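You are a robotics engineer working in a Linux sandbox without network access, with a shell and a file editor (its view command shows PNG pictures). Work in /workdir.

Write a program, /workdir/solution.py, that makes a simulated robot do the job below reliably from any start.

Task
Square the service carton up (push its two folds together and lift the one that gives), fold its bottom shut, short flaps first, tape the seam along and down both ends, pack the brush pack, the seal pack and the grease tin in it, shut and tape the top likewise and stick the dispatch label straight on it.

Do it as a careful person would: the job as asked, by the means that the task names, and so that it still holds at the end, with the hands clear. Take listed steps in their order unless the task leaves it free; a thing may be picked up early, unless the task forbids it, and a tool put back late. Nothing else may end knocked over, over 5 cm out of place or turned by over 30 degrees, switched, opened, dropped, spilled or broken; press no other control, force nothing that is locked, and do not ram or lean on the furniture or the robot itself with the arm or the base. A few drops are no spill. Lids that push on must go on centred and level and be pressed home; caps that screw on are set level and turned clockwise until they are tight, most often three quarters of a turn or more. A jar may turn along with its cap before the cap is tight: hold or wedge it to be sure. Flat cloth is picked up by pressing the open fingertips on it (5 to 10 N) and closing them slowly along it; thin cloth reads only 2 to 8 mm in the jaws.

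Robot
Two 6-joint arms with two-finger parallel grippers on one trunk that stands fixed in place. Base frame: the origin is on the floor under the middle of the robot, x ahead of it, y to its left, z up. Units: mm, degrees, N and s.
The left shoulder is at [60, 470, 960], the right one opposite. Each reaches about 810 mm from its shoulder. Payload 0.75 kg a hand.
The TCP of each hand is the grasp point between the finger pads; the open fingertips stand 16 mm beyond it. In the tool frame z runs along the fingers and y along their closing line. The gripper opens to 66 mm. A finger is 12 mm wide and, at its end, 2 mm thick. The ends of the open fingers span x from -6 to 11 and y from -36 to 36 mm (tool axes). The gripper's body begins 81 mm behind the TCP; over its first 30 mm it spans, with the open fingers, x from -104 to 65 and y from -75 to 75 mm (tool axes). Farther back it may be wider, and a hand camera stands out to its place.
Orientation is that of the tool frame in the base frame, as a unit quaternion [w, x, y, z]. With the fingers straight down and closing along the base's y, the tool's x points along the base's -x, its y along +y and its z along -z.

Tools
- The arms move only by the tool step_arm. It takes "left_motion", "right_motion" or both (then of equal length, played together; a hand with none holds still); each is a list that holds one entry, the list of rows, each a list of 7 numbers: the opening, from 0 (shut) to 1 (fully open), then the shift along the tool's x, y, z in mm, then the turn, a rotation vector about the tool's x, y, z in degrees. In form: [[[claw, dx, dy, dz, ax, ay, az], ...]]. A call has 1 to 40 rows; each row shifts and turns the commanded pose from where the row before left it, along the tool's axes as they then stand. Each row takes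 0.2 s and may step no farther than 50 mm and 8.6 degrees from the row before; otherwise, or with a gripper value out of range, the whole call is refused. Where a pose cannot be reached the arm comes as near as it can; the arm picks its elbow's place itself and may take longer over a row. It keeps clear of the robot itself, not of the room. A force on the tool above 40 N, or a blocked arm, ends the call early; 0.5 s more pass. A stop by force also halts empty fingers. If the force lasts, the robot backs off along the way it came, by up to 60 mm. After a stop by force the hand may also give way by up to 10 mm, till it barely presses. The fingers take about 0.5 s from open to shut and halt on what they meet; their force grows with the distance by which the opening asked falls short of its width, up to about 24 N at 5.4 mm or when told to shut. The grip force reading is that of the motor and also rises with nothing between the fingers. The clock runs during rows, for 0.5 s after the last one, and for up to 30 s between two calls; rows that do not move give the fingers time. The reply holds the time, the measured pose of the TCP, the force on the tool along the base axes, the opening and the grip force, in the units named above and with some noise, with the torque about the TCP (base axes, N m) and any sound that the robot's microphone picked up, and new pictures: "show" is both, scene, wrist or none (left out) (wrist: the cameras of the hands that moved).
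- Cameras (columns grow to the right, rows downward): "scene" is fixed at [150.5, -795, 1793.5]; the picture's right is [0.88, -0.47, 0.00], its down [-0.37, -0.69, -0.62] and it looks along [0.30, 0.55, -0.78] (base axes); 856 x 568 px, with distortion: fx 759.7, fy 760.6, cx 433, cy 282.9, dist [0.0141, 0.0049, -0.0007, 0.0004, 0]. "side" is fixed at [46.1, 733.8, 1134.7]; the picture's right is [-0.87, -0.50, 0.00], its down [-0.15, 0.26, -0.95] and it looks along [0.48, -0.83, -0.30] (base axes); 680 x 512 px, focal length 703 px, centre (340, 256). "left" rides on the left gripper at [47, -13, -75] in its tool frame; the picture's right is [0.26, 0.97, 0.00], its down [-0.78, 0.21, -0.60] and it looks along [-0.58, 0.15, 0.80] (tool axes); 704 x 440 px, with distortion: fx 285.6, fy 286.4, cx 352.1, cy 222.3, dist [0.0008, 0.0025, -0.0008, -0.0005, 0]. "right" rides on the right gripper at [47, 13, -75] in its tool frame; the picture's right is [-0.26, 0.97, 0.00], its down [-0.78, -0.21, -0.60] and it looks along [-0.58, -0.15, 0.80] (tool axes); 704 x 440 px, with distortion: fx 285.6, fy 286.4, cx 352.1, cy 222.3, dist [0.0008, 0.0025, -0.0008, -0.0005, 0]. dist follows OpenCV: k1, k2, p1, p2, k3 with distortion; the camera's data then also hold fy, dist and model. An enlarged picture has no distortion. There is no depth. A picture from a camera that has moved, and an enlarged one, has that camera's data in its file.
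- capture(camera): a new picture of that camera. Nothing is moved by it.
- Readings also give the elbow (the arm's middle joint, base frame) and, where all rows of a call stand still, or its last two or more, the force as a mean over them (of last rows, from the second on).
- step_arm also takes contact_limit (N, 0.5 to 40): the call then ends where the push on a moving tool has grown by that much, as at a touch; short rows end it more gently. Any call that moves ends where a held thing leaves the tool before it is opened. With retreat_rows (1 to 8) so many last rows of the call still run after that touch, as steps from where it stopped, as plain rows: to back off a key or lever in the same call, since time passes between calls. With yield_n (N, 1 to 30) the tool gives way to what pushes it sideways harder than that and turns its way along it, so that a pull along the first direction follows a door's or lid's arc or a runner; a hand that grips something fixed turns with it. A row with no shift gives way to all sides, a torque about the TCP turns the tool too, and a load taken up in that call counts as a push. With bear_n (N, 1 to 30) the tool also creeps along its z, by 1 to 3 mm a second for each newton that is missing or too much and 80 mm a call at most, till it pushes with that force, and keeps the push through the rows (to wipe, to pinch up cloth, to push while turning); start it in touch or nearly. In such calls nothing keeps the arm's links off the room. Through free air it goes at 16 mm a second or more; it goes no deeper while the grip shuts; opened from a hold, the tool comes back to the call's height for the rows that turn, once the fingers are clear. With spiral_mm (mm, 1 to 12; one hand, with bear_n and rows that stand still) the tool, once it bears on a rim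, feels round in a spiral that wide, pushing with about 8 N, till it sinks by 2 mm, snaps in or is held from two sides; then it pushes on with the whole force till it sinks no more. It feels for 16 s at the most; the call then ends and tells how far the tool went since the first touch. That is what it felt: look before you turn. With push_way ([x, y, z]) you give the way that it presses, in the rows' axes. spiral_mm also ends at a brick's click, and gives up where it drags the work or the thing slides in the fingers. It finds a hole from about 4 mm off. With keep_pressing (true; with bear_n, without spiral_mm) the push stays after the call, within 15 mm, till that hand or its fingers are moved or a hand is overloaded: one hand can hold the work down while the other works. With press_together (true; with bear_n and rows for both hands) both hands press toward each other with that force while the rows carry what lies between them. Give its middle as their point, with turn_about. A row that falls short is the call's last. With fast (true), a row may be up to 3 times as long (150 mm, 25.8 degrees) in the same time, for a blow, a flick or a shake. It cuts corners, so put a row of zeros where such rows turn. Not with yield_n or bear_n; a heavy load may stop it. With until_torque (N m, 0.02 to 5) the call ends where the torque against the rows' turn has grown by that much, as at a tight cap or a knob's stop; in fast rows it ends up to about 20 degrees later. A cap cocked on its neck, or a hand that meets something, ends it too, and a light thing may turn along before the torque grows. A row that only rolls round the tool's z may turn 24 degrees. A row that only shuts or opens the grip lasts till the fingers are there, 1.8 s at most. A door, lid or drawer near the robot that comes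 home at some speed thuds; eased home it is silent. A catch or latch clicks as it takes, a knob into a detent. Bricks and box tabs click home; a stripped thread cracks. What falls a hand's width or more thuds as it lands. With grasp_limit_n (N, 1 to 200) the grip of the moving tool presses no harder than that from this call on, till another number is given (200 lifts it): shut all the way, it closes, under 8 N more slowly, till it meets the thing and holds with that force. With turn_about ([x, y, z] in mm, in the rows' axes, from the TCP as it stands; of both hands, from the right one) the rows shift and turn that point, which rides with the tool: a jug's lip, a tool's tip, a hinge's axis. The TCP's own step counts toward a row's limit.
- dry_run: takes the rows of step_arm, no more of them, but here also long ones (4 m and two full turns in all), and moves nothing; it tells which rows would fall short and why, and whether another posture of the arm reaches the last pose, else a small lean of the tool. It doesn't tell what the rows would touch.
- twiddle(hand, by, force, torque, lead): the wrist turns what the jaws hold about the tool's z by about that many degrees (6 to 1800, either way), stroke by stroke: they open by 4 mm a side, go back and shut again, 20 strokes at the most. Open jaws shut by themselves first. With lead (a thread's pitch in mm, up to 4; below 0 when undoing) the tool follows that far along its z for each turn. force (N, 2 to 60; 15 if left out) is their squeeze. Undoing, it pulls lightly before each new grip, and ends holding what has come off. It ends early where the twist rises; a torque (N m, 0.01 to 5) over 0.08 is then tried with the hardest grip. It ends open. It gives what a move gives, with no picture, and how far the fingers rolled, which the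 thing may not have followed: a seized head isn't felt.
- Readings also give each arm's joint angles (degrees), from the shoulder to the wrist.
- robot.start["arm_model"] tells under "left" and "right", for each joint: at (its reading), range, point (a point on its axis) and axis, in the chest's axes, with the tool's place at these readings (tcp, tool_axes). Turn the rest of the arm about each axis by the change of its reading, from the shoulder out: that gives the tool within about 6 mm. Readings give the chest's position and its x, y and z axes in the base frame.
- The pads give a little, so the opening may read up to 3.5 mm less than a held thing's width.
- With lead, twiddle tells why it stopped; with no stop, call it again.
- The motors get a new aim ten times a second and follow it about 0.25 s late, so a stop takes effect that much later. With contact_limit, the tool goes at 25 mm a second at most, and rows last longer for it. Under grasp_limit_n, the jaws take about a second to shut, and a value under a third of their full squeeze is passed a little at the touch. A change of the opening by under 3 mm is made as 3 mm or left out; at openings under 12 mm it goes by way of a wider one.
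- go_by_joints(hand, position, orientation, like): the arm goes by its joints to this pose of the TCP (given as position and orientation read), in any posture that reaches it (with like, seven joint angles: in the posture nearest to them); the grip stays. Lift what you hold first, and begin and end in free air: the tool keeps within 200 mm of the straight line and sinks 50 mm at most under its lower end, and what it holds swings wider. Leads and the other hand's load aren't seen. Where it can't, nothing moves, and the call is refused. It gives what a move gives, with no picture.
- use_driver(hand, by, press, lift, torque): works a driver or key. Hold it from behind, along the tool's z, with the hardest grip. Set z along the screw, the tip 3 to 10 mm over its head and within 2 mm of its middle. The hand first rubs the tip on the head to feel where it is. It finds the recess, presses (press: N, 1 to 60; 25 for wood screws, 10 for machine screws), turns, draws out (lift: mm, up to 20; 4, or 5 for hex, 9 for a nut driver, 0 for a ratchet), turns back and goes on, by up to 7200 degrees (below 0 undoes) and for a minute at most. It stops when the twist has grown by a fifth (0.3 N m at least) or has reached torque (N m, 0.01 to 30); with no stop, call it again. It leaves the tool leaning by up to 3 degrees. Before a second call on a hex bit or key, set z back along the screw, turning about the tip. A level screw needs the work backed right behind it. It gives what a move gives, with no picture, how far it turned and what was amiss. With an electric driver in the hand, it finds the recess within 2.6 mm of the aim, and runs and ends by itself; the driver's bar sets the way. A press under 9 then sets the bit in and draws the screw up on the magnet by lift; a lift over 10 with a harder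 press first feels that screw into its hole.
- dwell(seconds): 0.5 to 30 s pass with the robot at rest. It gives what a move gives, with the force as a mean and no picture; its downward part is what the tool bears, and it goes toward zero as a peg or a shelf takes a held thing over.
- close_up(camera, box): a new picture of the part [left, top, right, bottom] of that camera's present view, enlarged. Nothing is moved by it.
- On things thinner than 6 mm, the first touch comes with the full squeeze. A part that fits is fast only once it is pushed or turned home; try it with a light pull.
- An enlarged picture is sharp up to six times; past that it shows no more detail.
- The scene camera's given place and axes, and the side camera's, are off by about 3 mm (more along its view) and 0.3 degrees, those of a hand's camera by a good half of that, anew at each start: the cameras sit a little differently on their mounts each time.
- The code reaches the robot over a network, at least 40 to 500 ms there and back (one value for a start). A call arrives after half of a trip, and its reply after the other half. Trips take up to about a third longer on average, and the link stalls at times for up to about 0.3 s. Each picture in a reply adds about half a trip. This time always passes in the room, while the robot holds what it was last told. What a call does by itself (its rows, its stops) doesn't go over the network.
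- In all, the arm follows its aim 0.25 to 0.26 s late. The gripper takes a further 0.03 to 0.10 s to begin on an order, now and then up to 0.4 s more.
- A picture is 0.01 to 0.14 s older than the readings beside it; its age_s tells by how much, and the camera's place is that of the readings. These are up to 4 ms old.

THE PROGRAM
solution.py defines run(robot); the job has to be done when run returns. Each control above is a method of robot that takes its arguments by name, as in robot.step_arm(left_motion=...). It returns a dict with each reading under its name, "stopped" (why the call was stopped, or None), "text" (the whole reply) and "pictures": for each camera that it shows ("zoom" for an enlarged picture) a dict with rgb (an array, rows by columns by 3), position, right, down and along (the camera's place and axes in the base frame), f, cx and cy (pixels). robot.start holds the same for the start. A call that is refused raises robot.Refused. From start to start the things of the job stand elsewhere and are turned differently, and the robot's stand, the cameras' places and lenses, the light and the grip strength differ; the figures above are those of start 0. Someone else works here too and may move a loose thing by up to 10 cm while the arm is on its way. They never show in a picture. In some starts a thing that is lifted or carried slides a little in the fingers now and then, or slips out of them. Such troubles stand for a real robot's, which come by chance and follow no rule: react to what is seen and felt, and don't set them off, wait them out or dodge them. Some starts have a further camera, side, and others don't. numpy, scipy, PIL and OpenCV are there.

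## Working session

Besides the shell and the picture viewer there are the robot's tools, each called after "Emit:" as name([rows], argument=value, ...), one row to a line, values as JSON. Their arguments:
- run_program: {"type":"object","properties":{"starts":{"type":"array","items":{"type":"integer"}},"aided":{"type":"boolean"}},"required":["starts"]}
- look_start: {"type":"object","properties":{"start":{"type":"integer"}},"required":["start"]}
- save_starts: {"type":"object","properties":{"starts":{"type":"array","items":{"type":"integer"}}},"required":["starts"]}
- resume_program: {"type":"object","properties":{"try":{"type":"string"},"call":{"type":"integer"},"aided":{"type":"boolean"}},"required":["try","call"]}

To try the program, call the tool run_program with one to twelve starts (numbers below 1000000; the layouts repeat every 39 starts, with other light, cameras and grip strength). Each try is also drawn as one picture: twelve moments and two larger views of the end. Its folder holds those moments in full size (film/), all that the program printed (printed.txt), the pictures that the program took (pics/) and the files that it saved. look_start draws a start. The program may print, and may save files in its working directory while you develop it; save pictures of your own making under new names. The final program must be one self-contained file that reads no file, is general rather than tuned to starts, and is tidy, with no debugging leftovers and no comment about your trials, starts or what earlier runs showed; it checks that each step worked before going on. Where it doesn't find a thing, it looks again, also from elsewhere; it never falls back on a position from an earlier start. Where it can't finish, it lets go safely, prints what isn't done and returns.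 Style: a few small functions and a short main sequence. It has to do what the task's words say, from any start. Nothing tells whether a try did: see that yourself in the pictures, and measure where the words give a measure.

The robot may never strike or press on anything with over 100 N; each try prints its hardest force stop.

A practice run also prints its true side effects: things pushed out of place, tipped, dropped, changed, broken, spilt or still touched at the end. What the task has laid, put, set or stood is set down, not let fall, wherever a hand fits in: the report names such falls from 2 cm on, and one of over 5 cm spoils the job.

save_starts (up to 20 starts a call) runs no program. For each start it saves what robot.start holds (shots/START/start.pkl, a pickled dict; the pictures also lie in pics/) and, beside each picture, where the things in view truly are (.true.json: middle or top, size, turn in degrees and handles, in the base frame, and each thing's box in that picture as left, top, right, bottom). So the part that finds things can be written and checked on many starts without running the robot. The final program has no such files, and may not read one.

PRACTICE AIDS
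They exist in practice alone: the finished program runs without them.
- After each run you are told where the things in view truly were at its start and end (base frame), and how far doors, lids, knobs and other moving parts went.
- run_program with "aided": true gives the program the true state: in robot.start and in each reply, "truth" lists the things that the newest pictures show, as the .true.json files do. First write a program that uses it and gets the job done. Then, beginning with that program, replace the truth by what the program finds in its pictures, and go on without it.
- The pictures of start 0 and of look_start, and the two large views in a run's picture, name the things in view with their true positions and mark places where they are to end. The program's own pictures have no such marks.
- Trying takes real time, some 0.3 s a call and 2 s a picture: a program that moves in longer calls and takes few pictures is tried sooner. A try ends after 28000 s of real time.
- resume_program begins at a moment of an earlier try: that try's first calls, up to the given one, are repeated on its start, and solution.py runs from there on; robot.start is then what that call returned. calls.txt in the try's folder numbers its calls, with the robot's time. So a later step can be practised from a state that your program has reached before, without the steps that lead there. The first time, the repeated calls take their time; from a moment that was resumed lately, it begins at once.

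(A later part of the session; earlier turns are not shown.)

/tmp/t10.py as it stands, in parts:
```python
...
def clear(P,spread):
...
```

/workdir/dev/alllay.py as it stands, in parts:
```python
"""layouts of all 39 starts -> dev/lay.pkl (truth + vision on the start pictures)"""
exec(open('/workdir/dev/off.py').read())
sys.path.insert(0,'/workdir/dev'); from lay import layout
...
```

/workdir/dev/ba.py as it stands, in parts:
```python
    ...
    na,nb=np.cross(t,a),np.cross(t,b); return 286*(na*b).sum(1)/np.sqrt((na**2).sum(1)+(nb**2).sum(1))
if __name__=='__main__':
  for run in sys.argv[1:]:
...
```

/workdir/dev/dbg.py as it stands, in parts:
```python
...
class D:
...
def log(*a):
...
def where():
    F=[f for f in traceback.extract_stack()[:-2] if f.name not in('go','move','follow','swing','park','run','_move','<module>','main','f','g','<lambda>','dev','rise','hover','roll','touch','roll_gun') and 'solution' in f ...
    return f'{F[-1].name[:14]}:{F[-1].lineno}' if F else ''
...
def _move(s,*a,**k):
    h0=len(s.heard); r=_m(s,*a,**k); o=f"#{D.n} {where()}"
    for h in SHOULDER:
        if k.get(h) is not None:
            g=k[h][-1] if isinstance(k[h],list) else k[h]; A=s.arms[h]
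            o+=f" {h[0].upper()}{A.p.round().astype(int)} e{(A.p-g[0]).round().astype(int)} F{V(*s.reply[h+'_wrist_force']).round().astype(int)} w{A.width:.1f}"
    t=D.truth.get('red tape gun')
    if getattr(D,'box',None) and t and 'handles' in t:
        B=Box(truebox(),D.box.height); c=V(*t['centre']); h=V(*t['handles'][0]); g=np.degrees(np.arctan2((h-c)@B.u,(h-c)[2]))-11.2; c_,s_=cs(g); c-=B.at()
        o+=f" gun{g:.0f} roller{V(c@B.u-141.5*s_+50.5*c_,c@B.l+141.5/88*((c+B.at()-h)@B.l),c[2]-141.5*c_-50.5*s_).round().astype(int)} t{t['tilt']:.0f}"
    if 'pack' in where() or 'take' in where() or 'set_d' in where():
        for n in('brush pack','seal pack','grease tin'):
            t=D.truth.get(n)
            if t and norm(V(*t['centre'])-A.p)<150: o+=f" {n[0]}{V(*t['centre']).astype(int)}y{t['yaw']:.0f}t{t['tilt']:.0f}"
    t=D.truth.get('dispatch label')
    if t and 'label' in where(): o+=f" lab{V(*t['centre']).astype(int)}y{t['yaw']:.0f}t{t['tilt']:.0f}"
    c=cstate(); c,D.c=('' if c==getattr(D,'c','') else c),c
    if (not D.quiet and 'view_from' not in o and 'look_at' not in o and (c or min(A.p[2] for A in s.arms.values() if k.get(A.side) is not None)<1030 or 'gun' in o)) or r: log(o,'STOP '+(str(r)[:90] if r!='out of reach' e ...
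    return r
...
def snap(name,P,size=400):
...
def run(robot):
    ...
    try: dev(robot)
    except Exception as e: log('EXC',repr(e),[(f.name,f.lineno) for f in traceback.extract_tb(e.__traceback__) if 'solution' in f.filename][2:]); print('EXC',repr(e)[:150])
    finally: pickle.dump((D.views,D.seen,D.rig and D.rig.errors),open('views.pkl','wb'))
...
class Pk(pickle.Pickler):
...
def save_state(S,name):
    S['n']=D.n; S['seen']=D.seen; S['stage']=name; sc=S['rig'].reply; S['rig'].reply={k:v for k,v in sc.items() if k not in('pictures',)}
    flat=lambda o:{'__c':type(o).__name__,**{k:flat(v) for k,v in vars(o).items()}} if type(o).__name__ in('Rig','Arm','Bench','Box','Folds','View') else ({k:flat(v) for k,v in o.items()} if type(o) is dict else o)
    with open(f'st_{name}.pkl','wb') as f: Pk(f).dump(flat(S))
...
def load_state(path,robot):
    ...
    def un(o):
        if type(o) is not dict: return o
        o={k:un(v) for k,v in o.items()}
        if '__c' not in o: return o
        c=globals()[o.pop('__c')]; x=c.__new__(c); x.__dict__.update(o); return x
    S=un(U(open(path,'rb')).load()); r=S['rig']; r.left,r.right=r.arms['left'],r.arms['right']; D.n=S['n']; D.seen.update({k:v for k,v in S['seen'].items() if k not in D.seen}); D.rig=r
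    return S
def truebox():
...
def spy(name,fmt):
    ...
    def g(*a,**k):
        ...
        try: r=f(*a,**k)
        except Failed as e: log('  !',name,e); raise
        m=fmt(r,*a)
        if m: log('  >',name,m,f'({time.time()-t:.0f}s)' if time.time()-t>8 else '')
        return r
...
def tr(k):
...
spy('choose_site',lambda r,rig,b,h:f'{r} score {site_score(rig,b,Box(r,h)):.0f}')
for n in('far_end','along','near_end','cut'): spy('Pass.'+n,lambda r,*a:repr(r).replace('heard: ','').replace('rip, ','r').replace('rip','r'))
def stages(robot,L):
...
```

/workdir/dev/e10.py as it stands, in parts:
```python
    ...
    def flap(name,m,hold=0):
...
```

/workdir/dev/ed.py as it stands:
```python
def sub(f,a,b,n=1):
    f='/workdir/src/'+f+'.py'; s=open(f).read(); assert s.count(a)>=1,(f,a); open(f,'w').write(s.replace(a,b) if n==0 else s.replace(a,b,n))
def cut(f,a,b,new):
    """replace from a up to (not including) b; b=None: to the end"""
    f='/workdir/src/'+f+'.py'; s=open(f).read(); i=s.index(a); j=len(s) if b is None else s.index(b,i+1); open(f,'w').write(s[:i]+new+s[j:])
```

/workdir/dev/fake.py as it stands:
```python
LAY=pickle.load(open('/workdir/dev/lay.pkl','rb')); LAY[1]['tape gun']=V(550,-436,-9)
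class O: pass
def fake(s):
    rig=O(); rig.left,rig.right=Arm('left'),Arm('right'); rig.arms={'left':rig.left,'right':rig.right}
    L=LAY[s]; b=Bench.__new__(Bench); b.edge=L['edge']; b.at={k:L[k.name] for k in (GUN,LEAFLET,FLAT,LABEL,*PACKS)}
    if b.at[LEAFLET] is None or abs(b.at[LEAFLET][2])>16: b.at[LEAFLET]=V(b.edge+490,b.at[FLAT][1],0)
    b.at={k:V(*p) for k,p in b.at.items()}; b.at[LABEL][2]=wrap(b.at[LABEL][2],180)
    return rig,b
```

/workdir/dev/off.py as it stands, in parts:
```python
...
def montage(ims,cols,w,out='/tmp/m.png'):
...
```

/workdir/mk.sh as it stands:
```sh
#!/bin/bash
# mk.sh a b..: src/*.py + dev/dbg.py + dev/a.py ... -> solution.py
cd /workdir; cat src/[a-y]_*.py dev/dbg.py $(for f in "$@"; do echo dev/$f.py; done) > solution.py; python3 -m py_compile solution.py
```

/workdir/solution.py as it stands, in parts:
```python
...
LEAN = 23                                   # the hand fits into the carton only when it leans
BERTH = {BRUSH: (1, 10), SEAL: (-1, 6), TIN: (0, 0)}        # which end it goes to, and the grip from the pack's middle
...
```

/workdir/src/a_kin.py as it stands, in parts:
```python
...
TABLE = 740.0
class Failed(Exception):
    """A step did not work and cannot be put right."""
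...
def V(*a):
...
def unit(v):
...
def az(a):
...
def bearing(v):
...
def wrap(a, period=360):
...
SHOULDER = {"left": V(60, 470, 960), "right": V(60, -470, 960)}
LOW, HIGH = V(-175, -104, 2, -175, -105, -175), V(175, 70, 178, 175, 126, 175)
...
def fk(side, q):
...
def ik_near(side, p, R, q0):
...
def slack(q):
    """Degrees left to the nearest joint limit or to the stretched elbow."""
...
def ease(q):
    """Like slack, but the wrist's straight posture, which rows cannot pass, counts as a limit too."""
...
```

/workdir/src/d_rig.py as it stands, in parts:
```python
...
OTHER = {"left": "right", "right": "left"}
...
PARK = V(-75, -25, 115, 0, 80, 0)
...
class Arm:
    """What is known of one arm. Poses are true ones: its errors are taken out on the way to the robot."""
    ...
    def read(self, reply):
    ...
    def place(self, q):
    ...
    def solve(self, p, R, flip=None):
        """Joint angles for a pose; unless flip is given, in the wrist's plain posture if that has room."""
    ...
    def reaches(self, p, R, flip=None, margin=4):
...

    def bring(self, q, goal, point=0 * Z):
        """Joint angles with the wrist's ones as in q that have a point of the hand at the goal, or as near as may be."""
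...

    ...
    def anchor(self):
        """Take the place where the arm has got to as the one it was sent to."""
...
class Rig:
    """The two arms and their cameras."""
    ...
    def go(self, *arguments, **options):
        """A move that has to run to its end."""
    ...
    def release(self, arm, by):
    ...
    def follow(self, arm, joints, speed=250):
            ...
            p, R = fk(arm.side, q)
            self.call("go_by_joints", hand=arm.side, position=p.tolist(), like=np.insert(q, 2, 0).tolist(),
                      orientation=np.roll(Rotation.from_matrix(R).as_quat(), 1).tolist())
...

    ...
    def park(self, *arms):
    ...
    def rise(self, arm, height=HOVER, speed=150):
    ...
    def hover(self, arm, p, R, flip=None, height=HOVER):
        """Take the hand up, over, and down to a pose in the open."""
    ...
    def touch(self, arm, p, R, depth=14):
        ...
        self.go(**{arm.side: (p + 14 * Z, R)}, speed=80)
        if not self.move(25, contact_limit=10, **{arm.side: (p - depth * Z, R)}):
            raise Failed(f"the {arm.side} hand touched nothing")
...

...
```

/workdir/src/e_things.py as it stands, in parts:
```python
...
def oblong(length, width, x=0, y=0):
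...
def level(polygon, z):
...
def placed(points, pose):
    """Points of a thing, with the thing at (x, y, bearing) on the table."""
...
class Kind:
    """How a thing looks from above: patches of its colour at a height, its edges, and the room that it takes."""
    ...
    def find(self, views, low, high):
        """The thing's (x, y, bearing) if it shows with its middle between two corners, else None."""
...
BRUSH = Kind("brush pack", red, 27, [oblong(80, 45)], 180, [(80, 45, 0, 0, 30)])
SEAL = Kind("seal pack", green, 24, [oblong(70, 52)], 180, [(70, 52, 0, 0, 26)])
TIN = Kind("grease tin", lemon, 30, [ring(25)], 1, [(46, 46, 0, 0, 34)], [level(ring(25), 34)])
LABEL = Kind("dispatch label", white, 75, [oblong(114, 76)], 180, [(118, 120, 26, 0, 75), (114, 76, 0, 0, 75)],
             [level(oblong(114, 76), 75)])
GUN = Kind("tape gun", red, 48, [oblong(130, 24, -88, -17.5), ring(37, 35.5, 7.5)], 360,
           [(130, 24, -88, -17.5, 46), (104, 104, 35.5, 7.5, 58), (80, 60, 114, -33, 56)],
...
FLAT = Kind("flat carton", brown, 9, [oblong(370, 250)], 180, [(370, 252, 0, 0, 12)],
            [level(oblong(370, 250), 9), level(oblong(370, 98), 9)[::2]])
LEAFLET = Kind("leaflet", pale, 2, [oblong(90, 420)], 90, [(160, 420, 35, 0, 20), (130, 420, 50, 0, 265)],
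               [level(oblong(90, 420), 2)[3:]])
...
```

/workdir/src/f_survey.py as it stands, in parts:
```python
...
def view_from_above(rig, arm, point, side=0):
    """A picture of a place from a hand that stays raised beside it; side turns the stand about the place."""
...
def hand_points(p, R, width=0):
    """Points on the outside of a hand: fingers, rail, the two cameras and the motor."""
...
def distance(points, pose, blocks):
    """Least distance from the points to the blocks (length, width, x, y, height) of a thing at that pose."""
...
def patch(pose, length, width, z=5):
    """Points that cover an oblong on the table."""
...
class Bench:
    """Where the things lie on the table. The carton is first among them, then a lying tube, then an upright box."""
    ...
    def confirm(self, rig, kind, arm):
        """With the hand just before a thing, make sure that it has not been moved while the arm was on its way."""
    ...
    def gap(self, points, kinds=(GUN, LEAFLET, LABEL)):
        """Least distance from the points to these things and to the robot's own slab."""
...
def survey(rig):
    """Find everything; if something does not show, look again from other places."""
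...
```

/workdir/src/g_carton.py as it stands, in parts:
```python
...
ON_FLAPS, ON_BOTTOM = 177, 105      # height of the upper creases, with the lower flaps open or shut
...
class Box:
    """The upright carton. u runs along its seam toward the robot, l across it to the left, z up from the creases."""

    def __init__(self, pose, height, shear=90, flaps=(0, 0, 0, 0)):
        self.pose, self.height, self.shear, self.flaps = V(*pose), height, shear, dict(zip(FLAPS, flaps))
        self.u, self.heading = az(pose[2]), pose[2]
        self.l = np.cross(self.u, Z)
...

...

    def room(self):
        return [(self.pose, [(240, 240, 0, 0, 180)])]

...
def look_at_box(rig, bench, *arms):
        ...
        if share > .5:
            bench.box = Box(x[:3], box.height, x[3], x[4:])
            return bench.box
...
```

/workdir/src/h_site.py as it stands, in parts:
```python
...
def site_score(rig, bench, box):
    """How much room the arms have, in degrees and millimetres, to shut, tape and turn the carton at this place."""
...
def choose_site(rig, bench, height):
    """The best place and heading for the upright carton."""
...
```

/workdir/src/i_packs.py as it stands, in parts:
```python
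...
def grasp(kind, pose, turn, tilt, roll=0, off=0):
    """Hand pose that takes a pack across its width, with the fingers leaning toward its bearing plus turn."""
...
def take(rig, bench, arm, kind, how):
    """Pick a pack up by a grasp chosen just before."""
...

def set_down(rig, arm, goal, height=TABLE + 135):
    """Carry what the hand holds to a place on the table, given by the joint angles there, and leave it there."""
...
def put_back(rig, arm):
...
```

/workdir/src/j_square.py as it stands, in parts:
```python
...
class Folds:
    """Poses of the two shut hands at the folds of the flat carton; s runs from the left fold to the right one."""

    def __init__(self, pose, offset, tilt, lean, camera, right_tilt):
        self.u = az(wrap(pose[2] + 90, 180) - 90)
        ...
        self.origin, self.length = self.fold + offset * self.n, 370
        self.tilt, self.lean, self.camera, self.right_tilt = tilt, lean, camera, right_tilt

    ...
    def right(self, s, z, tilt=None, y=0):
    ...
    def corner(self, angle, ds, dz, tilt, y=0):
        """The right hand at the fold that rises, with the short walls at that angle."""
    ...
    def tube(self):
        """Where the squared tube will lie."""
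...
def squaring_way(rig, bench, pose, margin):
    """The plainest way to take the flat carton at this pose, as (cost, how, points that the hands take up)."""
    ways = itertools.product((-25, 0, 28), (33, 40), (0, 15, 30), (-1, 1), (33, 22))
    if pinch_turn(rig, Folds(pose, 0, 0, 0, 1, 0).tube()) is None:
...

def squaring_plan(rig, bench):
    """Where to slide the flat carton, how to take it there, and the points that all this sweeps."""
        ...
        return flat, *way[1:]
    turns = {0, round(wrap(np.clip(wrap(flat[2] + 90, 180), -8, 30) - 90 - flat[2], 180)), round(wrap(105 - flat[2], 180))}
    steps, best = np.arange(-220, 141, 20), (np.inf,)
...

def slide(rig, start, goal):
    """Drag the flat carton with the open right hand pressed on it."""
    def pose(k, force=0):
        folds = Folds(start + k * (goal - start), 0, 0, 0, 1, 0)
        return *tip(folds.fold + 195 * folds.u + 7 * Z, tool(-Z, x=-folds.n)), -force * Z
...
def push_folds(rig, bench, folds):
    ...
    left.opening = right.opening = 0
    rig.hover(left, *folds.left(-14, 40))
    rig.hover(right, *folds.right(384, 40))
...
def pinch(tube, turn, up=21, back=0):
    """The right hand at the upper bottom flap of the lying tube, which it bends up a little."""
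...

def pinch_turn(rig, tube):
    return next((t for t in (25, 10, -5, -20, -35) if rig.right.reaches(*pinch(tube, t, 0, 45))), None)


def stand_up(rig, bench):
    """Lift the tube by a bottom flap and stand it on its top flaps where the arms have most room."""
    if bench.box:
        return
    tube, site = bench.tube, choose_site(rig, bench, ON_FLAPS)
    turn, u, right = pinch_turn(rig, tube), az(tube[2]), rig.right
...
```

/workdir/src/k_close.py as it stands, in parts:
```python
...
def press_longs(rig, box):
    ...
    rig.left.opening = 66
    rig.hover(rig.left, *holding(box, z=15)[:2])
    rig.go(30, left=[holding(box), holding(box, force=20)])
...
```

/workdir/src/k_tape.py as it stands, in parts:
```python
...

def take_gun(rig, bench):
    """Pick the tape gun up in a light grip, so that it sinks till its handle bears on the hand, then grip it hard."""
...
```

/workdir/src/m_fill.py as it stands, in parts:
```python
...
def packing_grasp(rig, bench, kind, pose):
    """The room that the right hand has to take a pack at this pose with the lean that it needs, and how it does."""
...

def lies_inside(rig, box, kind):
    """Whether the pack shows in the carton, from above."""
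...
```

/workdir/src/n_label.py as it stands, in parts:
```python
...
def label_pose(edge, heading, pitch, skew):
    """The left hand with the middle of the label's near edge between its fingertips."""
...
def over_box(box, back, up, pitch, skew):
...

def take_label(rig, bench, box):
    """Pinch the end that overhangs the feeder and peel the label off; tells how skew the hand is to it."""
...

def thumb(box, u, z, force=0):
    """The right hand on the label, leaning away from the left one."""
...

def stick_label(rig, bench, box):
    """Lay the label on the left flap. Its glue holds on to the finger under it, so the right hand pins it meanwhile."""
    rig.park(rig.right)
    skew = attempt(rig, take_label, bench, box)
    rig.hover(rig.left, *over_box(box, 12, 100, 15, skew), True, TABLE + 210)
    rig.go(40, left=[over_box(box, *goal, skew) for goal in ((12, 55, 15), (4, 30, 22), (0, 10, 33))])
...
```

```bash
cd /workdir; python3 - <<'E'
exec(open('/workdir/dev/ed.py').read())
cut('m_fill','def lies_inside',None,'''def put_in(rig, bench, kind):
    """Set a pack on the carton's floor; to get to an end, the hand has to lean that way too."""
    def pose(k, z):
        p, R = grasp(kind, V(*box.at(57 * end * k, 35 - off)[:2], bearing(box.l)), 0, LEAN, 20 * end, off)
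        return p + (z + (16 if end else 5)) * Z, R

    (end, off), right, box = BERTH[kind], rig.right, bench.box
    rig.park(rig.left)
    room, how = packing_grasp(rig, bench, kind, bench.locate(rig, kind, right))
    if room < 0:
        raise Failed(f"the {kind.name} has got out of reach")
    take(rig, bench, right, kind, how)
    rig.hover(right, *pose(.6, 190))
    rig.go(80, right=[pose(.6, 50), pose(1, 20)])
    rig.go(30, right=pose(1, 0))
    rig.release(right, 12)
    rig.go(60, right=[pose(.85, 25), pose(.6, 50), pose(.6, 190)])


def pack(rig, bench, kind):
    if not bench.box.shows(kind):
        attempt(rig, bench, hand_on, kind)
        put_in(rig, bench, kind)
        if not look_at_box(rig, bench, rig.right).shows(kind):
            raise Failed(f"the {kind.name} is not in the carton")
    del bench.at[kind]


''')
sub('g_carton','def __init__(self, pose, height, shear=90, flaps=(0, 0, 0, 0)):','def __init__(self, pose, height, shear=90, flaps=(0, 0, 0, 0), views=()):')
sub('g_carton','self.u, self.heading = az(pose[2]), pose[2]','self.u, self.heading, self.views = az(pose[2]), pose[2], views')
sub('g_carton','x[3], x[4:])','x[3], x[4:], views)')
sub('g_carton','''    def room(self):''','''    def shows(self, kind):
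        """Whether a pack's colour shows on the carton's floor in the views that the carton was measured in."""
        like, P = top_view([v for v in self.views if v.name != "scene"], TABLE + kind.height, kind.likeness, self.at(), 140)
        inside = (np.abs((P - self.at()) @ np.stack([self.u, self.l], 1)) < (105, 70)).all(2)
        return 16 * like[inside].sum() > 400

    def room(self):''')
cut('n_label','def take_label','def thumb','''def take_label(rig, bench):
    """Pinch the end that overhangs the feeder and peel the label off; tells how skew the hand is to it."""
    def pose(back, up, skew):
        return label_pose(V(*at[:2], TABLE + 75 + up) - (57 + back) * az(at[2]), at[2], 15, skew)

    def room(skew):
        poses = pose(40, 0, skew), pose(0, 0, skew), pose(30, 130, skew), over_box(box, 12, 55, 15, skew), over_box(box, 0, 10, 33, skew)
        joints = [left.solve(*p, True) for p in poses]
        hand = np.r_[hand_points(*poses[0], 33), hand_points(*poses[1], 33)]
        return min(*map(ease, joints), bench.gap(hand, ()), distance(hand, *box.room()[0]) + 30)

    left, box, at = rig.left, bench.box, bench.locate(rig, LABEL, rig.left)
    skew = max((-25, -10, -40, 5), key=lambda skew: min(room(skew), 20))
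    left.opening = 33
    rig.hover(left, *pose(40, 30, skew), True)
    bench.confirm(rig, LABEL, left)
    rig.go(50, left=[pose(35, 0, skew), pose(15, 0, skew)])
    rig.go(25, left=pose(0, 0, skew))
    rig.grip(left, 0, 8)
    rig.go(35, left=[pose(10, 25, skew), pose(30, 140, skew)])
    return skew


''')
cut('n_label','def stick_label','    rig.hover(rig.left','''def lay_label(rig, box, skew):
    """Lay the label on the left flap. Its glue holds on to the finger under it, so the right hand pins it meanwhile."""
''')
cut('n_label','''    rig.park(rig.right)

''',None,'''

def stick_label(rig, bench):
    rig.park(rig.right)
    lay_label(rig, bench.box, take_label(rig, bench))
    box = look_at_box(rig, bench, rig.left, rig.right)
    pose = STUCK.find(box.views, box.pose[:2] - 90, box.pose[:2] + 90)
    if pose is None:
        raise Failed("the label is not on the carton")
    if abs(wrap(pose[2] - box.heading, 180)) > 10:
        print("The label is on the carton, but not straight.")


''')
sub('e_things','GUN = Kind(','''STUCK = Kind("label", white, 108, [oblong(114, 76)], 180, [], [level(oblong(114, 76), 108)])
GUN = Kind(''')
E
cat > src/y_main.py <<'E'
# ---------------------------------------------------------------- the job

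def let_go(rig):
    """Put back what the hands hold, ease their grip and take them up, clear of everything."""
    for arm in (rig.right, rig.left):
        arm.push = 0 * Z
        arm.anchor()
        try:
            if arm.taken_at is not None and arm.width > 15:
                put_back(rig, arm)
            else:
                rig.release(arm, 15)
                rig.move(40, **{arm.side: (arm.p - 12 * arm.R[:, 2] + 8 * Z, arm.R)})
                rig.rise(arm, speed=80)
        except Failed as trouble:
            print(f"{trouble} while letting go")


def attempt(rig, bench, step, *arguments):
    """Do a step; if it fails, let go, look at the carton, and begin it again."""
    for _ in range(2):
        try:
            return step(rig, bench, *arguments)
        except Failed as trouble:
            print(f"{trouble}; trying again")
            let_go(rig)
            if bench.box:
                look_at_box(rig, bench, rig.left, rig.right)
            elif FLAT not in bench.at:
                look_at_tube(rig, bench)
    return step(rig, bench, *arguments)


JOB = [("squaring the carton up", square_up),
       ("standing it up", stand_up),
       ("folding the bottom's short flaps", fold_shorts),
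       ("folding the bottom's long flaps", fold_longs),
       ("taping the bottom", tape_seam),
       ("turning the carton over", turn_over),
       ("opening the top wide", spread_longs),
       ("packing the brush pack", pack, BRUSH),
       ("packing the seal pack", pack, SEAL),
       ("packing the grease tin", pack, TIN),
       ("folding the top's short flaps", fold_shorts),
       ("folding the top's long flaps", fold_longs),
       ("taping the top", tape_seam),
       ("sticking the label on", stick_label)]


E
cat > src/z_run.py <<'E'
def run(robot):
    rig, to_do = Rig(robot), list(JOB)
    try:
        bench = survey(rig)
        while to_do:
            attempt(rig, bench, *to_do[0][1:])
            to_do.pop(0)
        print("The carton is packed, taped and labelled.")
    except Failed as trouble:
        let_go(rig)
        print(f"Stopped: {trouble}. Not done: {', '.join(step[0] for step in to_do)}.")
E
cat > dev/main.py <<'E'
NAMES='square stand shorts longs tape flip spread brush seal tin shorts2 longs2 tape2 label'.split()
def dev(robot):
    def first(S):
        S['bench']=b=survey(S['rig']); log(b.edge,b.end,*[f'{k.name[:5]}{p.round()}' for k,p in b.at.items()])
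    def stage(j):
        def f(S):
            D.bench=S['bench']; attempt(S['rig'],S['bench'],*j[1:])
        return f
    stages(robot,[('survey',first)]+[(n,stage(j)) for n,j in zip(NAMES,JOB)])
    b=D.bench.box
    if b and D.last=='label': log('  > label',D.seen.get('dispatch label',{}).get('centre'),D.seen.get('dispatch label',{}).get('yaw'),'box',truebox()); snap('end',b.at(0,0,-30),260)
E
python3 - <<'E'
f='/workdir/dev/dbg.py'; s=open(f).read()
s=s.replace("'rise','hover','roll','touch','roll_gun')","'rise','hover','roll','touch','trace')")
s=s.replace("if getattr(D,'box',None) and t and 'handles' in t:","if getattr(D,'bench',None) and D.bench.box and s.right.taken_at is not None and t and 'handles' in t and k.get('right') is not None:").replace("B=Box(truebox(),D.box.height)","B=Box(truebox(),D.bench.box.height)")
s=s.replace("if 'pack' in where() or 'take' in where() or 'set_d' in where():","if 'put_in' in where() or 'take:' in where() or 'set_d' in where():")
s=s.replace("    S['n']=D.n; S['seen']","    D.last=name; B=S['bench'].box\n    if B: B.views=list(B.views)\n    S['n']=D.n; S['seen']")
s=s.replace("else ({k:flat(v) for k,v in o.items()} if type(o) is dict else o)","else ({k:flat(v) for k,v in o.items()} if type(o) is dict else [flat(v) for v in o] if type(o) is list else o)")
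s=s.replace("{k:flat(v) for k,v in vars(o).items()}}","{k:flat(v) for k,v in vars(o).items() if k!='log'}}")
s=s.replace("        if type(o) is not dict: return o\n","        if type(o) is list: return [un(v) for v in o]\n        if type(o) is not dict: return o\n")
s=s.replace("x.__dict__.update(o); return x","x.__dict__.update(o)\n        if c is View: x.log=np.log(cv2.GaussianBlur(np.float32(x.rgb),(0,0),.7)+12)\n        return x")
s=s.replace("""for n in('far_end','along','near_end','cut'): spy('Pass.'+n,lambda r,*a:repr(r).replace('heard: ','').replace('rip, ','r').replace('rip','r'))""",
"""spy('lay_tape',lambda r,rig,*a:f"{r} "+rig.heard.replace('heard: ','|').replace('rip, ','r').replace('rip','r'))
spy('take_gun',lambda r,rig,*a:f"grip {rig.reply['right_grasp_force']} q{rig.right.taken_at.round()}")
spy('site_score',lambda r,*a:f'{r:.0f}' if 'recentre' in where() else '')
spy('push_folds',lambda r,rig,b,f:f'{f.length:.0f} {V(*r)}')
spy('Kind.find',lambda r,k,*a:f'{k.name} {r} true {tr(k)}' if 'confirm' in str([f.name for f in traceback.extract_stack()]) or k is STUCK else '')
_tv=top_view
def top_view(*a):
    D.tv=_tv(*a); return D.tv
spy('Box.shows',lambda r,b,k:f'{k.name} {r} {16*D.tv[0].sum():.0f}')
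_print=print
def print(*a,**k):
    if not k: log('  !',*a)
    else: _print(*a,**k)""")
s=s.replace("print('EXC',repr(e)[:150])","_print('EXC',repr(e)[:150])")
s=s.replace("""        except Failed as e: log('  !',name,e); raise
""","""        finally: pass
""")
open(f,'w').write(s)
E
./mk.sh main; cat > dev/dry.py <<'E'
# offline ideal pipeline: python3 dev/dry.py 0 1 2 ...
import sys
exec(open('/workdir/dev/off.py').read()); exec(open('/workdir/dev/fake.py').read())
class Dry(Rig):
    def __init__(s):
        s.heard=''; s.arms={k:Arm(k) for k in SHOULDER}; s.left,s.right=s.arms['left'],s.arms['right']; s.reply={'text':''}; s.rec=[]; s.want=0
        for a in s.arms.values():
            a.reading=PARK.copy(); a.p,a.R=a.place(PARK); a.anchor(); a.width=66
            def row(p,R,push,a=a,f=a.row):
                q0=a.q; r=f(p,R,push); fr=[x for x in traceback.extract_stack() if x.name not in SKIP][-1]
                s.rec.append((a.side,a.q.copy(),a.opening,np.abs(a.q-q0).max(),fr.name,s.arms[OTHER[a.side]].q.copy())); return r
            a.row=row
    def call(s,name,**k):
        if name=='go_by_joints': s.arms[k['hand']].q=np.delete(k['like'],2)
        for a in s.arms.values(): a.reading=a.q.copy(); a.p,a.R=a.place(a.q)
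        s.heard+='rip'
        return None
    def move(s,*a,**k):
        if 'contact_limit' in k:
            for h in SHOULDER:
                if h in k: A=s.arms[h]; k[h]=(A.p+unit(k[h][0]-A.p)*(14 if k['contact_limit']==10 else 10),k[h][1])
            Rig.move(s,*a,**k); return 'touch'
        return Rig.move(s,*a,**k)
    def grip(s,arm,width,force=200): arm.opening=width; arm.width=width or s.want
    def view(s,arm): return None
    def overview(s,*a): return None
import traceback
SKIP={'row','move','go','trace','follow','swing','rise','hover','park','roll','touch','<listcomp>','both','arc'}
def locate(b,rig,k,*arms):
    for a in arms: view_from_above(rig,a,V(*b.at[k][:2],TABLE+k.height))
    rig.want=22 if k is GUN else k.blocks[0][1]; return b.at[k]
Bench.locate=locate; Bench.confirm=lambda *a:None
def look_at_box(rig,b,*arms):
    for a in arms: rig.rise(a)
    for a in arms:
        for side in ((0,) if len(arms)>1 else (-75,0)): view_from_above(rig,a,b.box.at(0,0,-20),side)
    b.box.shear=90; return b.box
def look_at_tube(rig,b):
    for a in rig.arms.values(): rig.rise(a)
    for a in rig.arms.values(): view_from_above(rig,a,V(*b.tube[:2],TABLE+100))
    rig.want=4; return True
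_pi=put_in; IN=set()
def put_in(rig,b,k): _pi(rig,b,k); IN.add(k)
Box.shows=lambda s,k:k in IN
STUCK.find=lambda *a:V(0,0,B.box.heading)
def attempt(rig,b,step,*a): return step(rig,b,*a)
NAMES='square stand shorts longs tape flip spread brush seal tin shorts2 longs2 tape2 label'.split()
def dry(s,only=None):
    global B
    _,b=fake(s); b.end=LAY[s].get('end',440); b.tube=b.box=None; B=b; rig=Dry(); IN.clear(); o=f'{s}:'; t=time.time()
    for n,j in zip(NAMES,JOB):
        try: attempt(rig,b,*j[1:])
        except Failed as e: o+=f' {n} FAIL {e} {[f.name for f in traceback.extract_tb(e.__traceback__) if f.name not in SKIP][2:]}'; break
        R,rig.rec=rig.rec,[]; w=[]
        if R:
            sl=min(R,key=lambda r:slack(r[1])); st=max(R,key=lambda r:r[3]); j5=min(R,key=lambda r:abs(r[1][4]))
            G=[(b.gap(hand_points(*fk(r[0],r[1]),r[2]),[k for k in(GUN,LEAFLET,LABEL) if not(k is GUN and r[4] in('take_gun','set_down')) and not(k is LABEL and r[4]=='take_label')]),r) for r in R[::2]]; g=min(G,key=lambda x:x[0])
            if slack(sl[1])<1: w.append(f'slack{slack(sl[1]):.0f}{sl[0][0]}{sl[4]}J{np.argmin(np.minimum(sl[1]-LOW-V(0,0,20,0,0,0),HIGH-sl[1]))+1}')
            if st[3]>22: w.append(f'step{st[3]:.0f}{st[0][0]}{st[4]}')
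            if abs(j5[1][4])<4: w.append(f'j5={j5[1][4]:.0f}{j5[0][0]}{j5[4]}')
            if g[0]<2: w.append(f'gap{g[0]:.0f}{g[1][0][0]}{g[1][4]}')
        if n in('stand','flip'): w.append(f'{site_score(rig,b,b.box):.0f}')
        if w: o+=f' {n}('+' '.join(w)+')'
        if n==only: break
    return o+f' {time.time()-t:.0f}s'
if __name__=='__main__':
    for s in sys.argv[1:]: print(dry(int(s)),flush=True)
E
python3 dev/dry.py 1 0
```

```text
1: stand(25) flip(15) 8s
0: stand(20) flip(15) brush FAIL there is no way to hand the brush pack on ['pack', 'attempt', 'hand_on'] 22s
```

```bash
cd /workdir; nproc; (python3 dev/dry.py $(seq 2 2 38) > /tmp/d1.txt 2>&1 &  python3 dev/dry.py $(seq 3 2 37) > /tmp/d2.txt 2>&1; wait); sort -n /tmp/d1.txt /tmp/d2.txt | cut -c1-260
```

```text
2
2: stand(25) flip(15) label(gap-4llay_label) 8s
3: stand FAIL the right arm cannot reach [ 493. -141. 1057.] ['stand_up'] 3s
4: stand(20) flip(15) brush FAIL there is no way to hand the brush pack on ['pack', 'attempt', 'hand_on'] 18s
5: square FAIL there is no room to square the carton up ['square_up', 'make_room', 'squaring_plan'] 3s
6: square FAIL there is no room to square the carton up ['square_up', 'make_room', 'squaring_plan'] 2s
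7: stand FAIL the right arm cannot reach [ 480. -143. 1063.] ['stand_up'] 4s
8: stand(17) flip(14) 9s
9: stand FAIL the right arm cannot reach [ 429. -120. 1057.] ['stand_up'] 1s
10: stand(26) flip(9) 14s
11: stand(20) flip(15) brush FAIL there is no way to hand the brush pack on ['pack', 'attempt', 'hand_on'] 18s
12: stand(25) flip(14) 14s
13: stand FAIL the right arm cannot reach [ 475. -166. 1070.] ['stand_up'] 1s
14: stand(20) flip(13) 13s
15: stand(20) flip(15) brush FAIL there is no way to hand the brush pack on ['pack', 'attempt', 'hand_on'] 20s
16: square(slack-2loverbendJ6) stand(step25rstand_up 20) flip(15) brush FAIL there is no way to hand the brush pack on ['pack', 'attempt', 'hand_on'] 19s
17: stand(25) flip(15) 9s
18: stand(26) flip(15) 13s
19: square FAIL there is no room to square the carton up ['square_up', 'make_room', 'squaring_plan'] 2s
20: stand(20) flip(15) brush FAIL there is no way to hand the brush pack on ['pack', 'attempt', 'hand_on'] 20s
21: square FAIL the left arm cannot reach [342. -36. 753.] ['square_up', 'push_folds'] 1s
22: stand(26) flip(15) 13s
23: square FAIL there is no room to square the carton up ['square_up', 'make_room', 'squaring_plan'] 3s
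24: stand(26) flip(15) label(gap-1llay_label) 10s
25: square FAIL the left arm cannot reach [333. -15. 753.] ['square_up', 'push_folds'] 2s
26: stand(step23rstand_up 20) flip(15) brush FAIL there is no way to hand the brush pack on ['pack', 'attempt', 'hand_on'] 18s
27: stand FAIL the right arm cannot reach [ 476. -141. 1070.] ['stand_up'] 2s
28: square(gap2ltake) stand FAIL the right arm cannot reach [ 388. -182.  978.] ['stand_up'] 2s
29: stand(23) flip(15) 14s
30: stand(20) flip(15) brush FAIL there is no way to hand the brush pack on ['pack', 'attempt', 'hand_on'] 19s
31: square FAIL the left arm cannot reach [351.  -3. 756.] ['square_up', 'push_folds'] 5s
32: stand(20) flip(15) 13s
33: stand(17) flip(4) tape2(slack0lalongJ3) 7s
34: stand(20) flip(15) 8s
35: stand(26) flip(15) 9s
36: square(slack0loverbendJ6) stand FAIL the right arm cannot reach [ 430. -109. 1057.] ['stand_up'] 3s
37: stand(25) flip(8) 12s
38: stand(25) flip(15) 8s
```

```bash
cd /workdir; cat > /tmp/a.py <<'E'
import sys; sys.argv=sys.argv[:1]
exec(open('/workdir/dev/dry.py').read().replace("if __name__=='__main__'","if 0"))
for s in (21,25,31,16,36):
    rig,b=fake(s); b.end=440; b.box=None
    g,how,_=squaring_plan(rig,b); f=Folds(g,*how); print(s,g,how)
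    for fl in (False,True): print('   ',*[rig.left.solve(*f.left(*a),fl)[3:].round() for a in ((-14,40),(-14,0),(0,0),(0,0,6),(-15,15,6))])
for s in (3,7,9,13,28,36,1):
    rig,b=fake(s); b.end=440; b.box=None
    g,how,_=squaring_plan(rig,b); tube=Folds(g,*how).tube(); site=choose_site(rig,b,ON_FLAPS); print(s,tube.round(),site,pinch_turn(rig,tube),*[rig.right.solve(*pinch(tube,t,0,45))[3:].round() for t in (40,25,10,-5,-20)])
E
python3 /tmp/a.py
```

```text
21 [ 355.8 -232.8  -94. ] (-25, 33, 0, 1, 33)
    [  41.   33. -162.] [  46.   30. -168.] [  43.   31. -164.] [ 61.  29. 178.] [ 61.  29. 177.]
    [-139.  -33.   18.] [-134.  -30.   12.] [-137.  -31.   16.] [-119.  -29.   -2.] [-119.  -29.   -3.]
25 [ 360. -210.  -90.] (-25, 33, 0, 1, 33)
    [  44.   28. -163.] [  51.   25. -171.] [  48.   25. -166.] [ 70.  24. 171.] [ 70.  25. 170.]
    [-136.  -28.   17.] [-129.  -25.    9.] [-132.  -25.   14.] [-110.  -24.   -9.] [-110.  -25.  -10.]
31 [ 408.4 -190.3  -82. ] (-25, 33, 30, -1, 33)
    [-86.  20. 161.] [-100.   20.  175.] [-93.  20. 169.] [-118.   21. -164.] [-120.   21. -162.]
    [ 94. -20. -19.] [ 80. -20.  -5.] [ 87. -20. -11.] [ 62. -21.  16.] [ 60. -21.  18.]
16 [ 410. -230.  -90.] (-25, 33, 0, 1, 33)
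    [  37.   35. -157.] [  42.   32. -162.] [  39.   33. -159.] [  56.   30. -175.] [  56.   30. -177.]
    [-143.  -35.   23.] [-138.  -32.   18.] [-141.  -33.   21.] [-124.  -30.    5.] [-124.  -30.    3.]
36 [ 411.7 -212.   -65. ] (28, 33, 15, -1, 33)
    [-46.  21. 134.] [-57.  18. 145.] [-51.  19. 139.] [-83.  15. 172.] [-85.  15. 174.]
    [134. -21. -46.] [123. -18. -35.] [129. -19. -41.] [ 97. -15.  -8.] [ 95. -15.  -6.]
3 [ 420. -142.  -79.   82.] [ 420. -145.  162.] 10 [ -5. -60. -72.] [ 32. -53. -88.] [-114.   54.   72.] [-90.  62.  57.] [-74.  72.  47.]
7 [ 370. -178.  -75.   82.] [ 420. -145.  162.] -5 [-13. -69. -73.] [ 32. -59. -85.] [-112.   58.   78.] [-88.  64.  64.] [-72.  73.  55.]
9 [ 400. -215.  -62.   82.] [ 360. -145.  169.] -35 [103.  69. 117.] [-49. -61. -71.] [ -3. -54. -85.] [  46.  -55. -103.] [-103.   62.   65.]
13 [ 412. -256.  -75.   82.] [ 420. -145.  162.] -35 [119.  69. 110.] [-21. -61. -76.] [ 33. -55. -92.] [-109.   59.   72.] [-86.  67.  62.]
28 [ 441. -128.  -60.   82.] [ 420. -145.  162.] -5 [119.  61. 123.] [-32. -52. -69.] [  6. -46. -88.] [  45.  -49. -109.] [-107.   57.   56.]
36 [ 380. -144.  -65.   82.] [ 360. -130.  169.] -20 [-40. -65. -68.] [ -2. -56. -78.] [ 40. -53. -97.] [-107.   58.   67.] [-86.  66.  56.]
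1 [ 435.  -66. -100.   82.] [ 375. -130.  169.] 25 [-123.   53.   81.] [-97.  57.  62.] [-78.  67.  47.] [-65.  81.  37.] [-58.  96.  30.]
```

```bash
cd /workdir; python3 - <<'E'
exec(open('/workdir/dev/ed.py').read())
sub('d_rig','''    def bring(self''','''    def ease_along(self, poses, flip):
        """The least ease of the joints on the way through these poses."""
        joints = [self.solve(*poses[0][:2], flip)]
        for p, R, *_ in poses[1:]:
            joints.append(ik_near(self.side, p - self.error[6:], R, joints[-1]))
        return min(map(ease, joints))

    def bring(self''')
cut('j_square','    ways = itertools.product((-25','def squaring_plan','''    ways = itertools.product((-25, 0, 28), (33, 40), (0, 15, 30), (-1, 1), (33, 22), (False, True))
    if pinch_turn(rig, Folds(pose).tube()) is None:
        return None
    for how in sorted(ways, key=lambda w: w[2] + w[1] - w[4] + 3 * w[5]):
        folds = Folds(pose, *how)
        left, right = folds.left(-14, 0, 5), folds.right(384, 5)
        way = [folds.left(*goal) for goal in ((-14, 40), (-14, 0), (15, 0), (0, 0, 3), (-15, 0, 6))]
        if rig.right.reaches(*right, margin=margin / 2) and rig.left.ease_along(way, folds.flip) > margin / 2:
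            hands = np.r_[hand_points(*left), hand_points(*right)]
            if (bench.gap(hands) > margin and min(left[0][0], right[0][0]) > bench.edge + 15 + margin
                    and hands[:, 2].min() > TABLE - 3 and rig.right.reaches(*folds.corner(125, -26, 0, 33, 17), margin=margin / 4)):
                return 2 * (how[2] + how[1] - how[4]), how, hands
    return None


''')
sub('j_square','def __init__(self, pose, offset, tilt, lean, camera, right_tilt):','def __init__(self, pose, offset=0, tilt=0, lean=0, camera=1, right_tilt=0, flip=False):')
sub('j_square','self.camera, self.right_tilt = tilt, lean, camera, right_tilt','self.camera, self.right_tilt, self.flip = tilt, lean, camera, right_tilt, flip')
sub('j_square','Folds(start + k * (goal - start), 0, 0, 0, 1, 0)','Folds(start + k * (goal - start))')
sub('j_square','rig.hover(left, *folds.left(-14, 40))','rig.hover(left, *folds.left(-14, 40), folds.flip)')
cut('j_square','def pinch_turn','def stand_up','''def pinch_turn(rig, tube):
    """A way to turn the hand at the flap that leaves the wrist free to follow as the tube is stood up."""
    def free(pose):
        return rig.right.reaches(*pose, False) and abs(rig.right.solve(*pose, False)[3]) < 125

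    return next((turn for turn in (25, 10, -5, -20, -35, -48) if free(pinch(tube, turn, 0, 45))), None)


''')
E
cat > /tmp/a.py <<'E'
import sys; sys.argv=sys.argv[:1]
exec(open('/workdir/dev/dry.py').read().replace("if __name__=='__main__'","if 0"))
ims=[]
def plan(b,extra=()):
    im=np.full((560,1300,3),255,np.uint8); T=lambda P:np.int32(np.c_[520-P[:,1],760-P[:,0]])
    cv2.line(im,(0,int(760-b.edge)),(1300,int(760-b.edge)),(0,0,0),2)
    for k,p in b.at.items():
        for bl in k.blocks: cv2.polylines(im,[T(placed(oblong(*bl[:4]),p))],True,{BRUSH:(0,0,255),SEAL:(0,160,0),TIN:(0,200,200)}.get(k,(90,90,90)),3)
    for P in extra: cv2.polylines(im,[T(P)],True,(255,0,0),3)
    return im
for s in (5,6,19,23):
    rig,b=fake(s); print(s,b.edge,*[f'{k.name[:5]}{p.round()}' for k,p in b.at.items()]); ims.append(plan(b))
montage(ims,2,600)
E
python3 /tmp/a.py
```

```text
5 304.0 tape [ 551. -496.   33.] leafl[ 797. -134.    9.] flat [ 489. -204.  -63.] dispa[521.  95.   9.] seal [520. 226. 100.] brush[ 425.  149. -113.] greas[500. 329.  67.]
6 208.0 tape [ 386. -656.   11.] leafl[ 693. -350.   -0.] flat [ 417. -366.   79.] dispa[443. -51.  -1.] seal [ 295. -101.  -11.] brush[393. 145.  68.] greas[297.  79.  -0.]
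19 252.0 tape [ 459. -648.  -14.] leafl[ 781. -190.    9.] flat [ 436. -320.  -69.] dispa[436.  -9.   6.] seal [322.  97. 176.] brush[409. 125.  74.] greas[482. 248. -86.]
23 244.0 tape [ 493. -561.    0.] leafl[ 717. -198.   -6.] flat [ 424. -259.  -99.] dispa[446.  27.  -8.] seal [336. 295.  58.] brush[357. 152.  13.] greas[555. 202. 141.]
```

View /tmp/m.png

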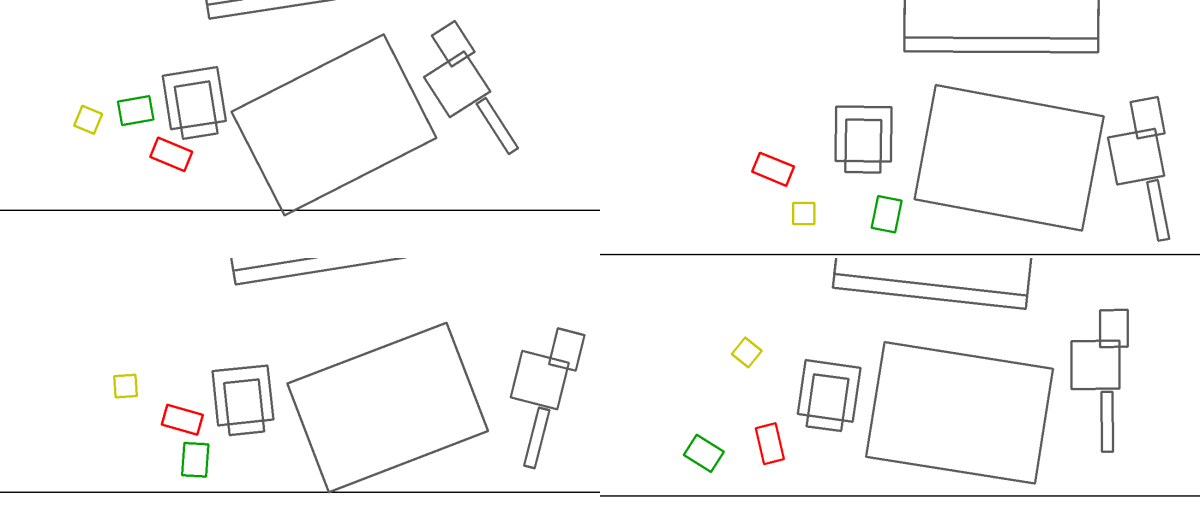

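```bash
cd /workdir; cat > /tmp/a.py <<'E'
import sys; sys.argv=sys.argv[:1]
exec(open('/workdir/dev/dry.py').read().replace("if __name__=='__main__'","if 0"))
def why(rig,bench,pose):
    best=(-999,)
    for how in itertools.product((-25, 0, 28), (33, 40), (0, 15, 30), (-1, 1), (33, 22), (False, True)):
        folds = Folds(pose, *how); left, right = folds.left(-14, 0, 5), folds.right(384, 5)
        way = [folds.left(*goal) for goal in ((-14, 40), (-14, 0), (15, 0), (0, 0, 3), (-15, 0, 6))]
        c=V(2*rig.left.ease_along(way,folds.flip),2*ease(rig.right.solve(*right)),bench.gap(hand_points(*left)),bench.gap(hand_points(*right)),min(left[0][0], right[0][0])-bench.edge-15,4*ease(rig.right.solve(*folds.corner(125, -26, 0, 33, 17))))
        if np.r_[hand_points(*left)][:,2].min()>TABLE-3: best=max(best,(c.min(),how,c),key=lambda b:b[0])
    return best
for s in (5,6,19,23):
    rig,b=fake(s); flat=b.at[FLAT]
    try: print(s,squaring_plan(rig,b)[:2]); continue
    except Failed: pass
    R=[]
    for x in range(-140,1,35):
        for y in range(-35,141,35):
            for yaw in (-95,-80,-65):
                pose=V(flat[0]+x,flat[1]+y,yaw)
                if pose[0]>b.edge+65 and b.gap(patch(pose,370,250))>0: R.append((why(rig,b,pose),pose,pinch_turn(rig,Folds(pose).tube()),b.gap(patch(pose,370,250))))
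    for r in sorted(R,key=lambda r:-r[0][0])[:4]: print(s,r[1].round(),r[0][1],r[0][2].round(),r[2],round(r[3]))
E
python3 /tmp/a.py
```

```text
5 [ 419. -204.  -80.] (-25, 33, 30, -1, 22, True) [ 37.  78.  47.  38.  33. 182.] 10 32
5 [ 384. -204.  -80.] (0, 33, 0, 1, 22, True) [ 28.  81.  47.  38.  27. 177.] 10 38
5 [ 384. -169.  -80.] (0, 33, 0, 1, 33, True) [ 29.  73.  47.  27.  27. 174.] 25 14
5 [ 384. -239.  -80.] (0, 33, 0, -1, 22, False) [ 28.  80.  29.  25.  31. 182.] -5 28
6 [ 347. -331.  -95.] (-25, 33, 30, -1, 33, False) [ 19.  89.  31.  23.  83. 149.] -5 27
6 [ 347. -296.  -95.] (-25, 33, 30, -1, 33, True) [ 16.  82.  36.  29.  83. 137.] 10 6
6 [ 382. -331.  -65.] (28, 40, 15, -1, 22, False) [ 13.  54.  29.  12.  94. 205.] -48 0
6 [ 382. -296.  -95.] (-25, 33, 30, -1, 22, False) [ 10.  69.   6.   5. 119. 148.] 10 3
19 [ 366. -285.  -80.] (28, 33, 30, -1, 22, False) [ 22.  76.  28.  21.  84. 193.] -5 14
19 [ 331. -250.  -95.] (-25, 33, 30, -1, 33, True) [ 21.  67.  37.  39.  23. 117.] 25 2
19 [ 331. -285.  -95.] (-25, 33, 30, -1, 22, True) [ 20.  60.  31.  33.  23. 128.] 10 10
19 [ 401. -285.  -80.] (0, 33, 30, -1, 22, False) [ 23.  74.  25.  18.  92. 197.] -20 18
23 [ 354. -224.  -95.] (-25, 33, 30, -1, 33, True) [ 15.  72.  31.  26.  54. 120.] 25 10
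23 [ 354. -259.  -95.] (-25, 33, 30, -1, 22, True) [ 16.  59.  31.  14.  54. 128.] 25 34
23 [ 354. -259.  -80.] (28, 33, 30, -1, 22, True) [ 35.  80.  39.  13.  81. 184.] -5 19
23 [ 354. -294.  -95.] (-25, 33, 30, -1, 22, True) [ 15.  64.  29.  10.  54. 138.] 10 18
```

```bash
cd /workdir; python3 - <<'E'
exec(open('/workdir/dev/ed.py').read())
cut('j_square','    turns = {0,','def slide','''    turns = {0, *(round(wrap(heading - flat[2], 180)) for heading in (-95, -82, -70))}
    steps, best = np.arange(-220, 141, 20), (np.inf,)
    shifts = sorted((np.hypot(x, y) + 4 * abs(a), x, y, a) for x in steps for y in steps for a in turns)
    room = min(10, bench.gap(patch(flat, 370, 250)) - 3)
    for margin in (18, 12):
        for cost, *shift in shifts:
            pose = flat + shift
            if cost < best[0] and pose[0] > bench.edge + 65:
                swept = np.concatenate([patch(flat + k * V(*shift), 370, 250) for k in (.3, .65, 1)])
                way = bench.gap(swept) > room and squaring_way(rig, bench, pose, margin)
                if way and cost + way[0] < best[0]:
                    best = cost + way[0], pose, way[1], np.r_[way[2], swept]
        if len(best) > 1:
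            return best[1:]
    raise Failed("there is no room to square the carton up")


''')
E
cat > /tmp/a.py <<'E'
import sys; sys.argv=sys.argv[:1]
exec(open('/workdir/dev/dry.py').read().replace("if __name__=='__main__'","if 0"))
for s in (0,4,11):
    print(dry(s,'spread')); b=B; rig=Dry(); print(b.edge,b.box.pose,*[f'{k.name[:5]}{p.round()}' for k,p in b.at.items()])
    keep=dict(b.at); b.at={k:p for k,p in b.at.items() if k not in(SEAL,TIN)}
    for x in np.arange(b.edge+25,500,25):
        print(x,*[f'{max(packing_grasp(rig,b,BRUSH,V(x,y,a))[0] for a in (30,60,90,120)):4.0f}{"*" if b.gap(patch(V(x,y,60),80,45))<28 else " "}' for y in range(-25,200,25)])
E
python3 /tmp/a.py
```

```text
0: stand(20) flip(15) 13s
292.0 [ 405. -130.  169.] tape [ 482. -445.   12.] leafl[ 785. -138.    0.] dispa[540. 150.   0.] seal [392. 375.   0.] brush[547. 288. 131.] greas[392. 275.  30.]
317.0  -48   -33   -50   -28   -16    -3    12   -99   -99 
342.0  -48   -44   -50   -39   -26    -9     5   -99   -99 
367.0  -56   -76   -60   -50   -34    -9   -99   -99   -99 
392.0  -67   -83   -67   -46   -29   -10   -99   -99   -99 
417.0 -100   -80   -64   -41   -24   -99*  -99*  -99*  -99 
442.0  -93   -77   -61   -40   -99*  -99*  -99*  -99*  -99*
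467.0  -84   -77   -56   -45*  -99*  -99*  -99*  -99*  -99*
492.0  -73   -66   -51*  -99*  -99*  -99*  -99*  -99*  -99*
4: stand(20) flip(15) 12s
296.0 [ 405. -130.  169.] tape [ 487. -555.   21.] leafl[ 786. -250.    0.] dispa[540.  50.   0.] seal [371. 300.   0.] brush[421. 375. 150.] greas[386. 198.  -5.]
321.0  -48   -33   -49   -27   -20    -5    12   -99   -99 
346.0  -48   -48   -54   -39   -26   -13     6   -99   -99 
371.0  -60   -76   -64   -50   -33    -8   -99   -99   -99 
396.0  -97   -83   -68   -45   -28    -9   -99   -99   -99 
421.0  -99*  -79*  -63*  -40*  -29*  -99   -99   -99   -99 
446.0  -95*  -77*  -60*  -40*  -99*  -99*  -99   -99   -99 
471.0  -83*  -77*  -55*  -99*  -99*  -99*  -99*  -99*  -99 
496.0  -72*  -62*  -59*  -99*  -99*  -99*  -99*  -99*  -99*
11: stand(20) flip(15) 16s
304.0 [ 405. -130.  169.] tape [ 485. -498.   -0.] leafl[ 794. -200.    0.] dispa[540. 100.   0.] seal [379. 350.   0.] brush[454. 250.  60.] greas[362. 260.  18.]
329.0  -47   -33   -48   -33   -23    -5    10   -99   -99 
354.0  -48   -67   -62   -42   -30   -12   -99   -99   -99 
379.0  -65   -76   -65   -48   -31   -13   -99   -99   -99 
404.0  -97   -82   -67   -43   -27   -99   -99   -99   -99 
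429.0  -99   -78   -63*  -40*  -28*  -99*  -99*  -99   -99 
454.0  -94   -77*  -58*  -40*  -99*  -99*  -99*  -99*  -99*
479.0  -82   -69*  -54*  -99*  -99*  -99*  -99*  -99*  -99*
```

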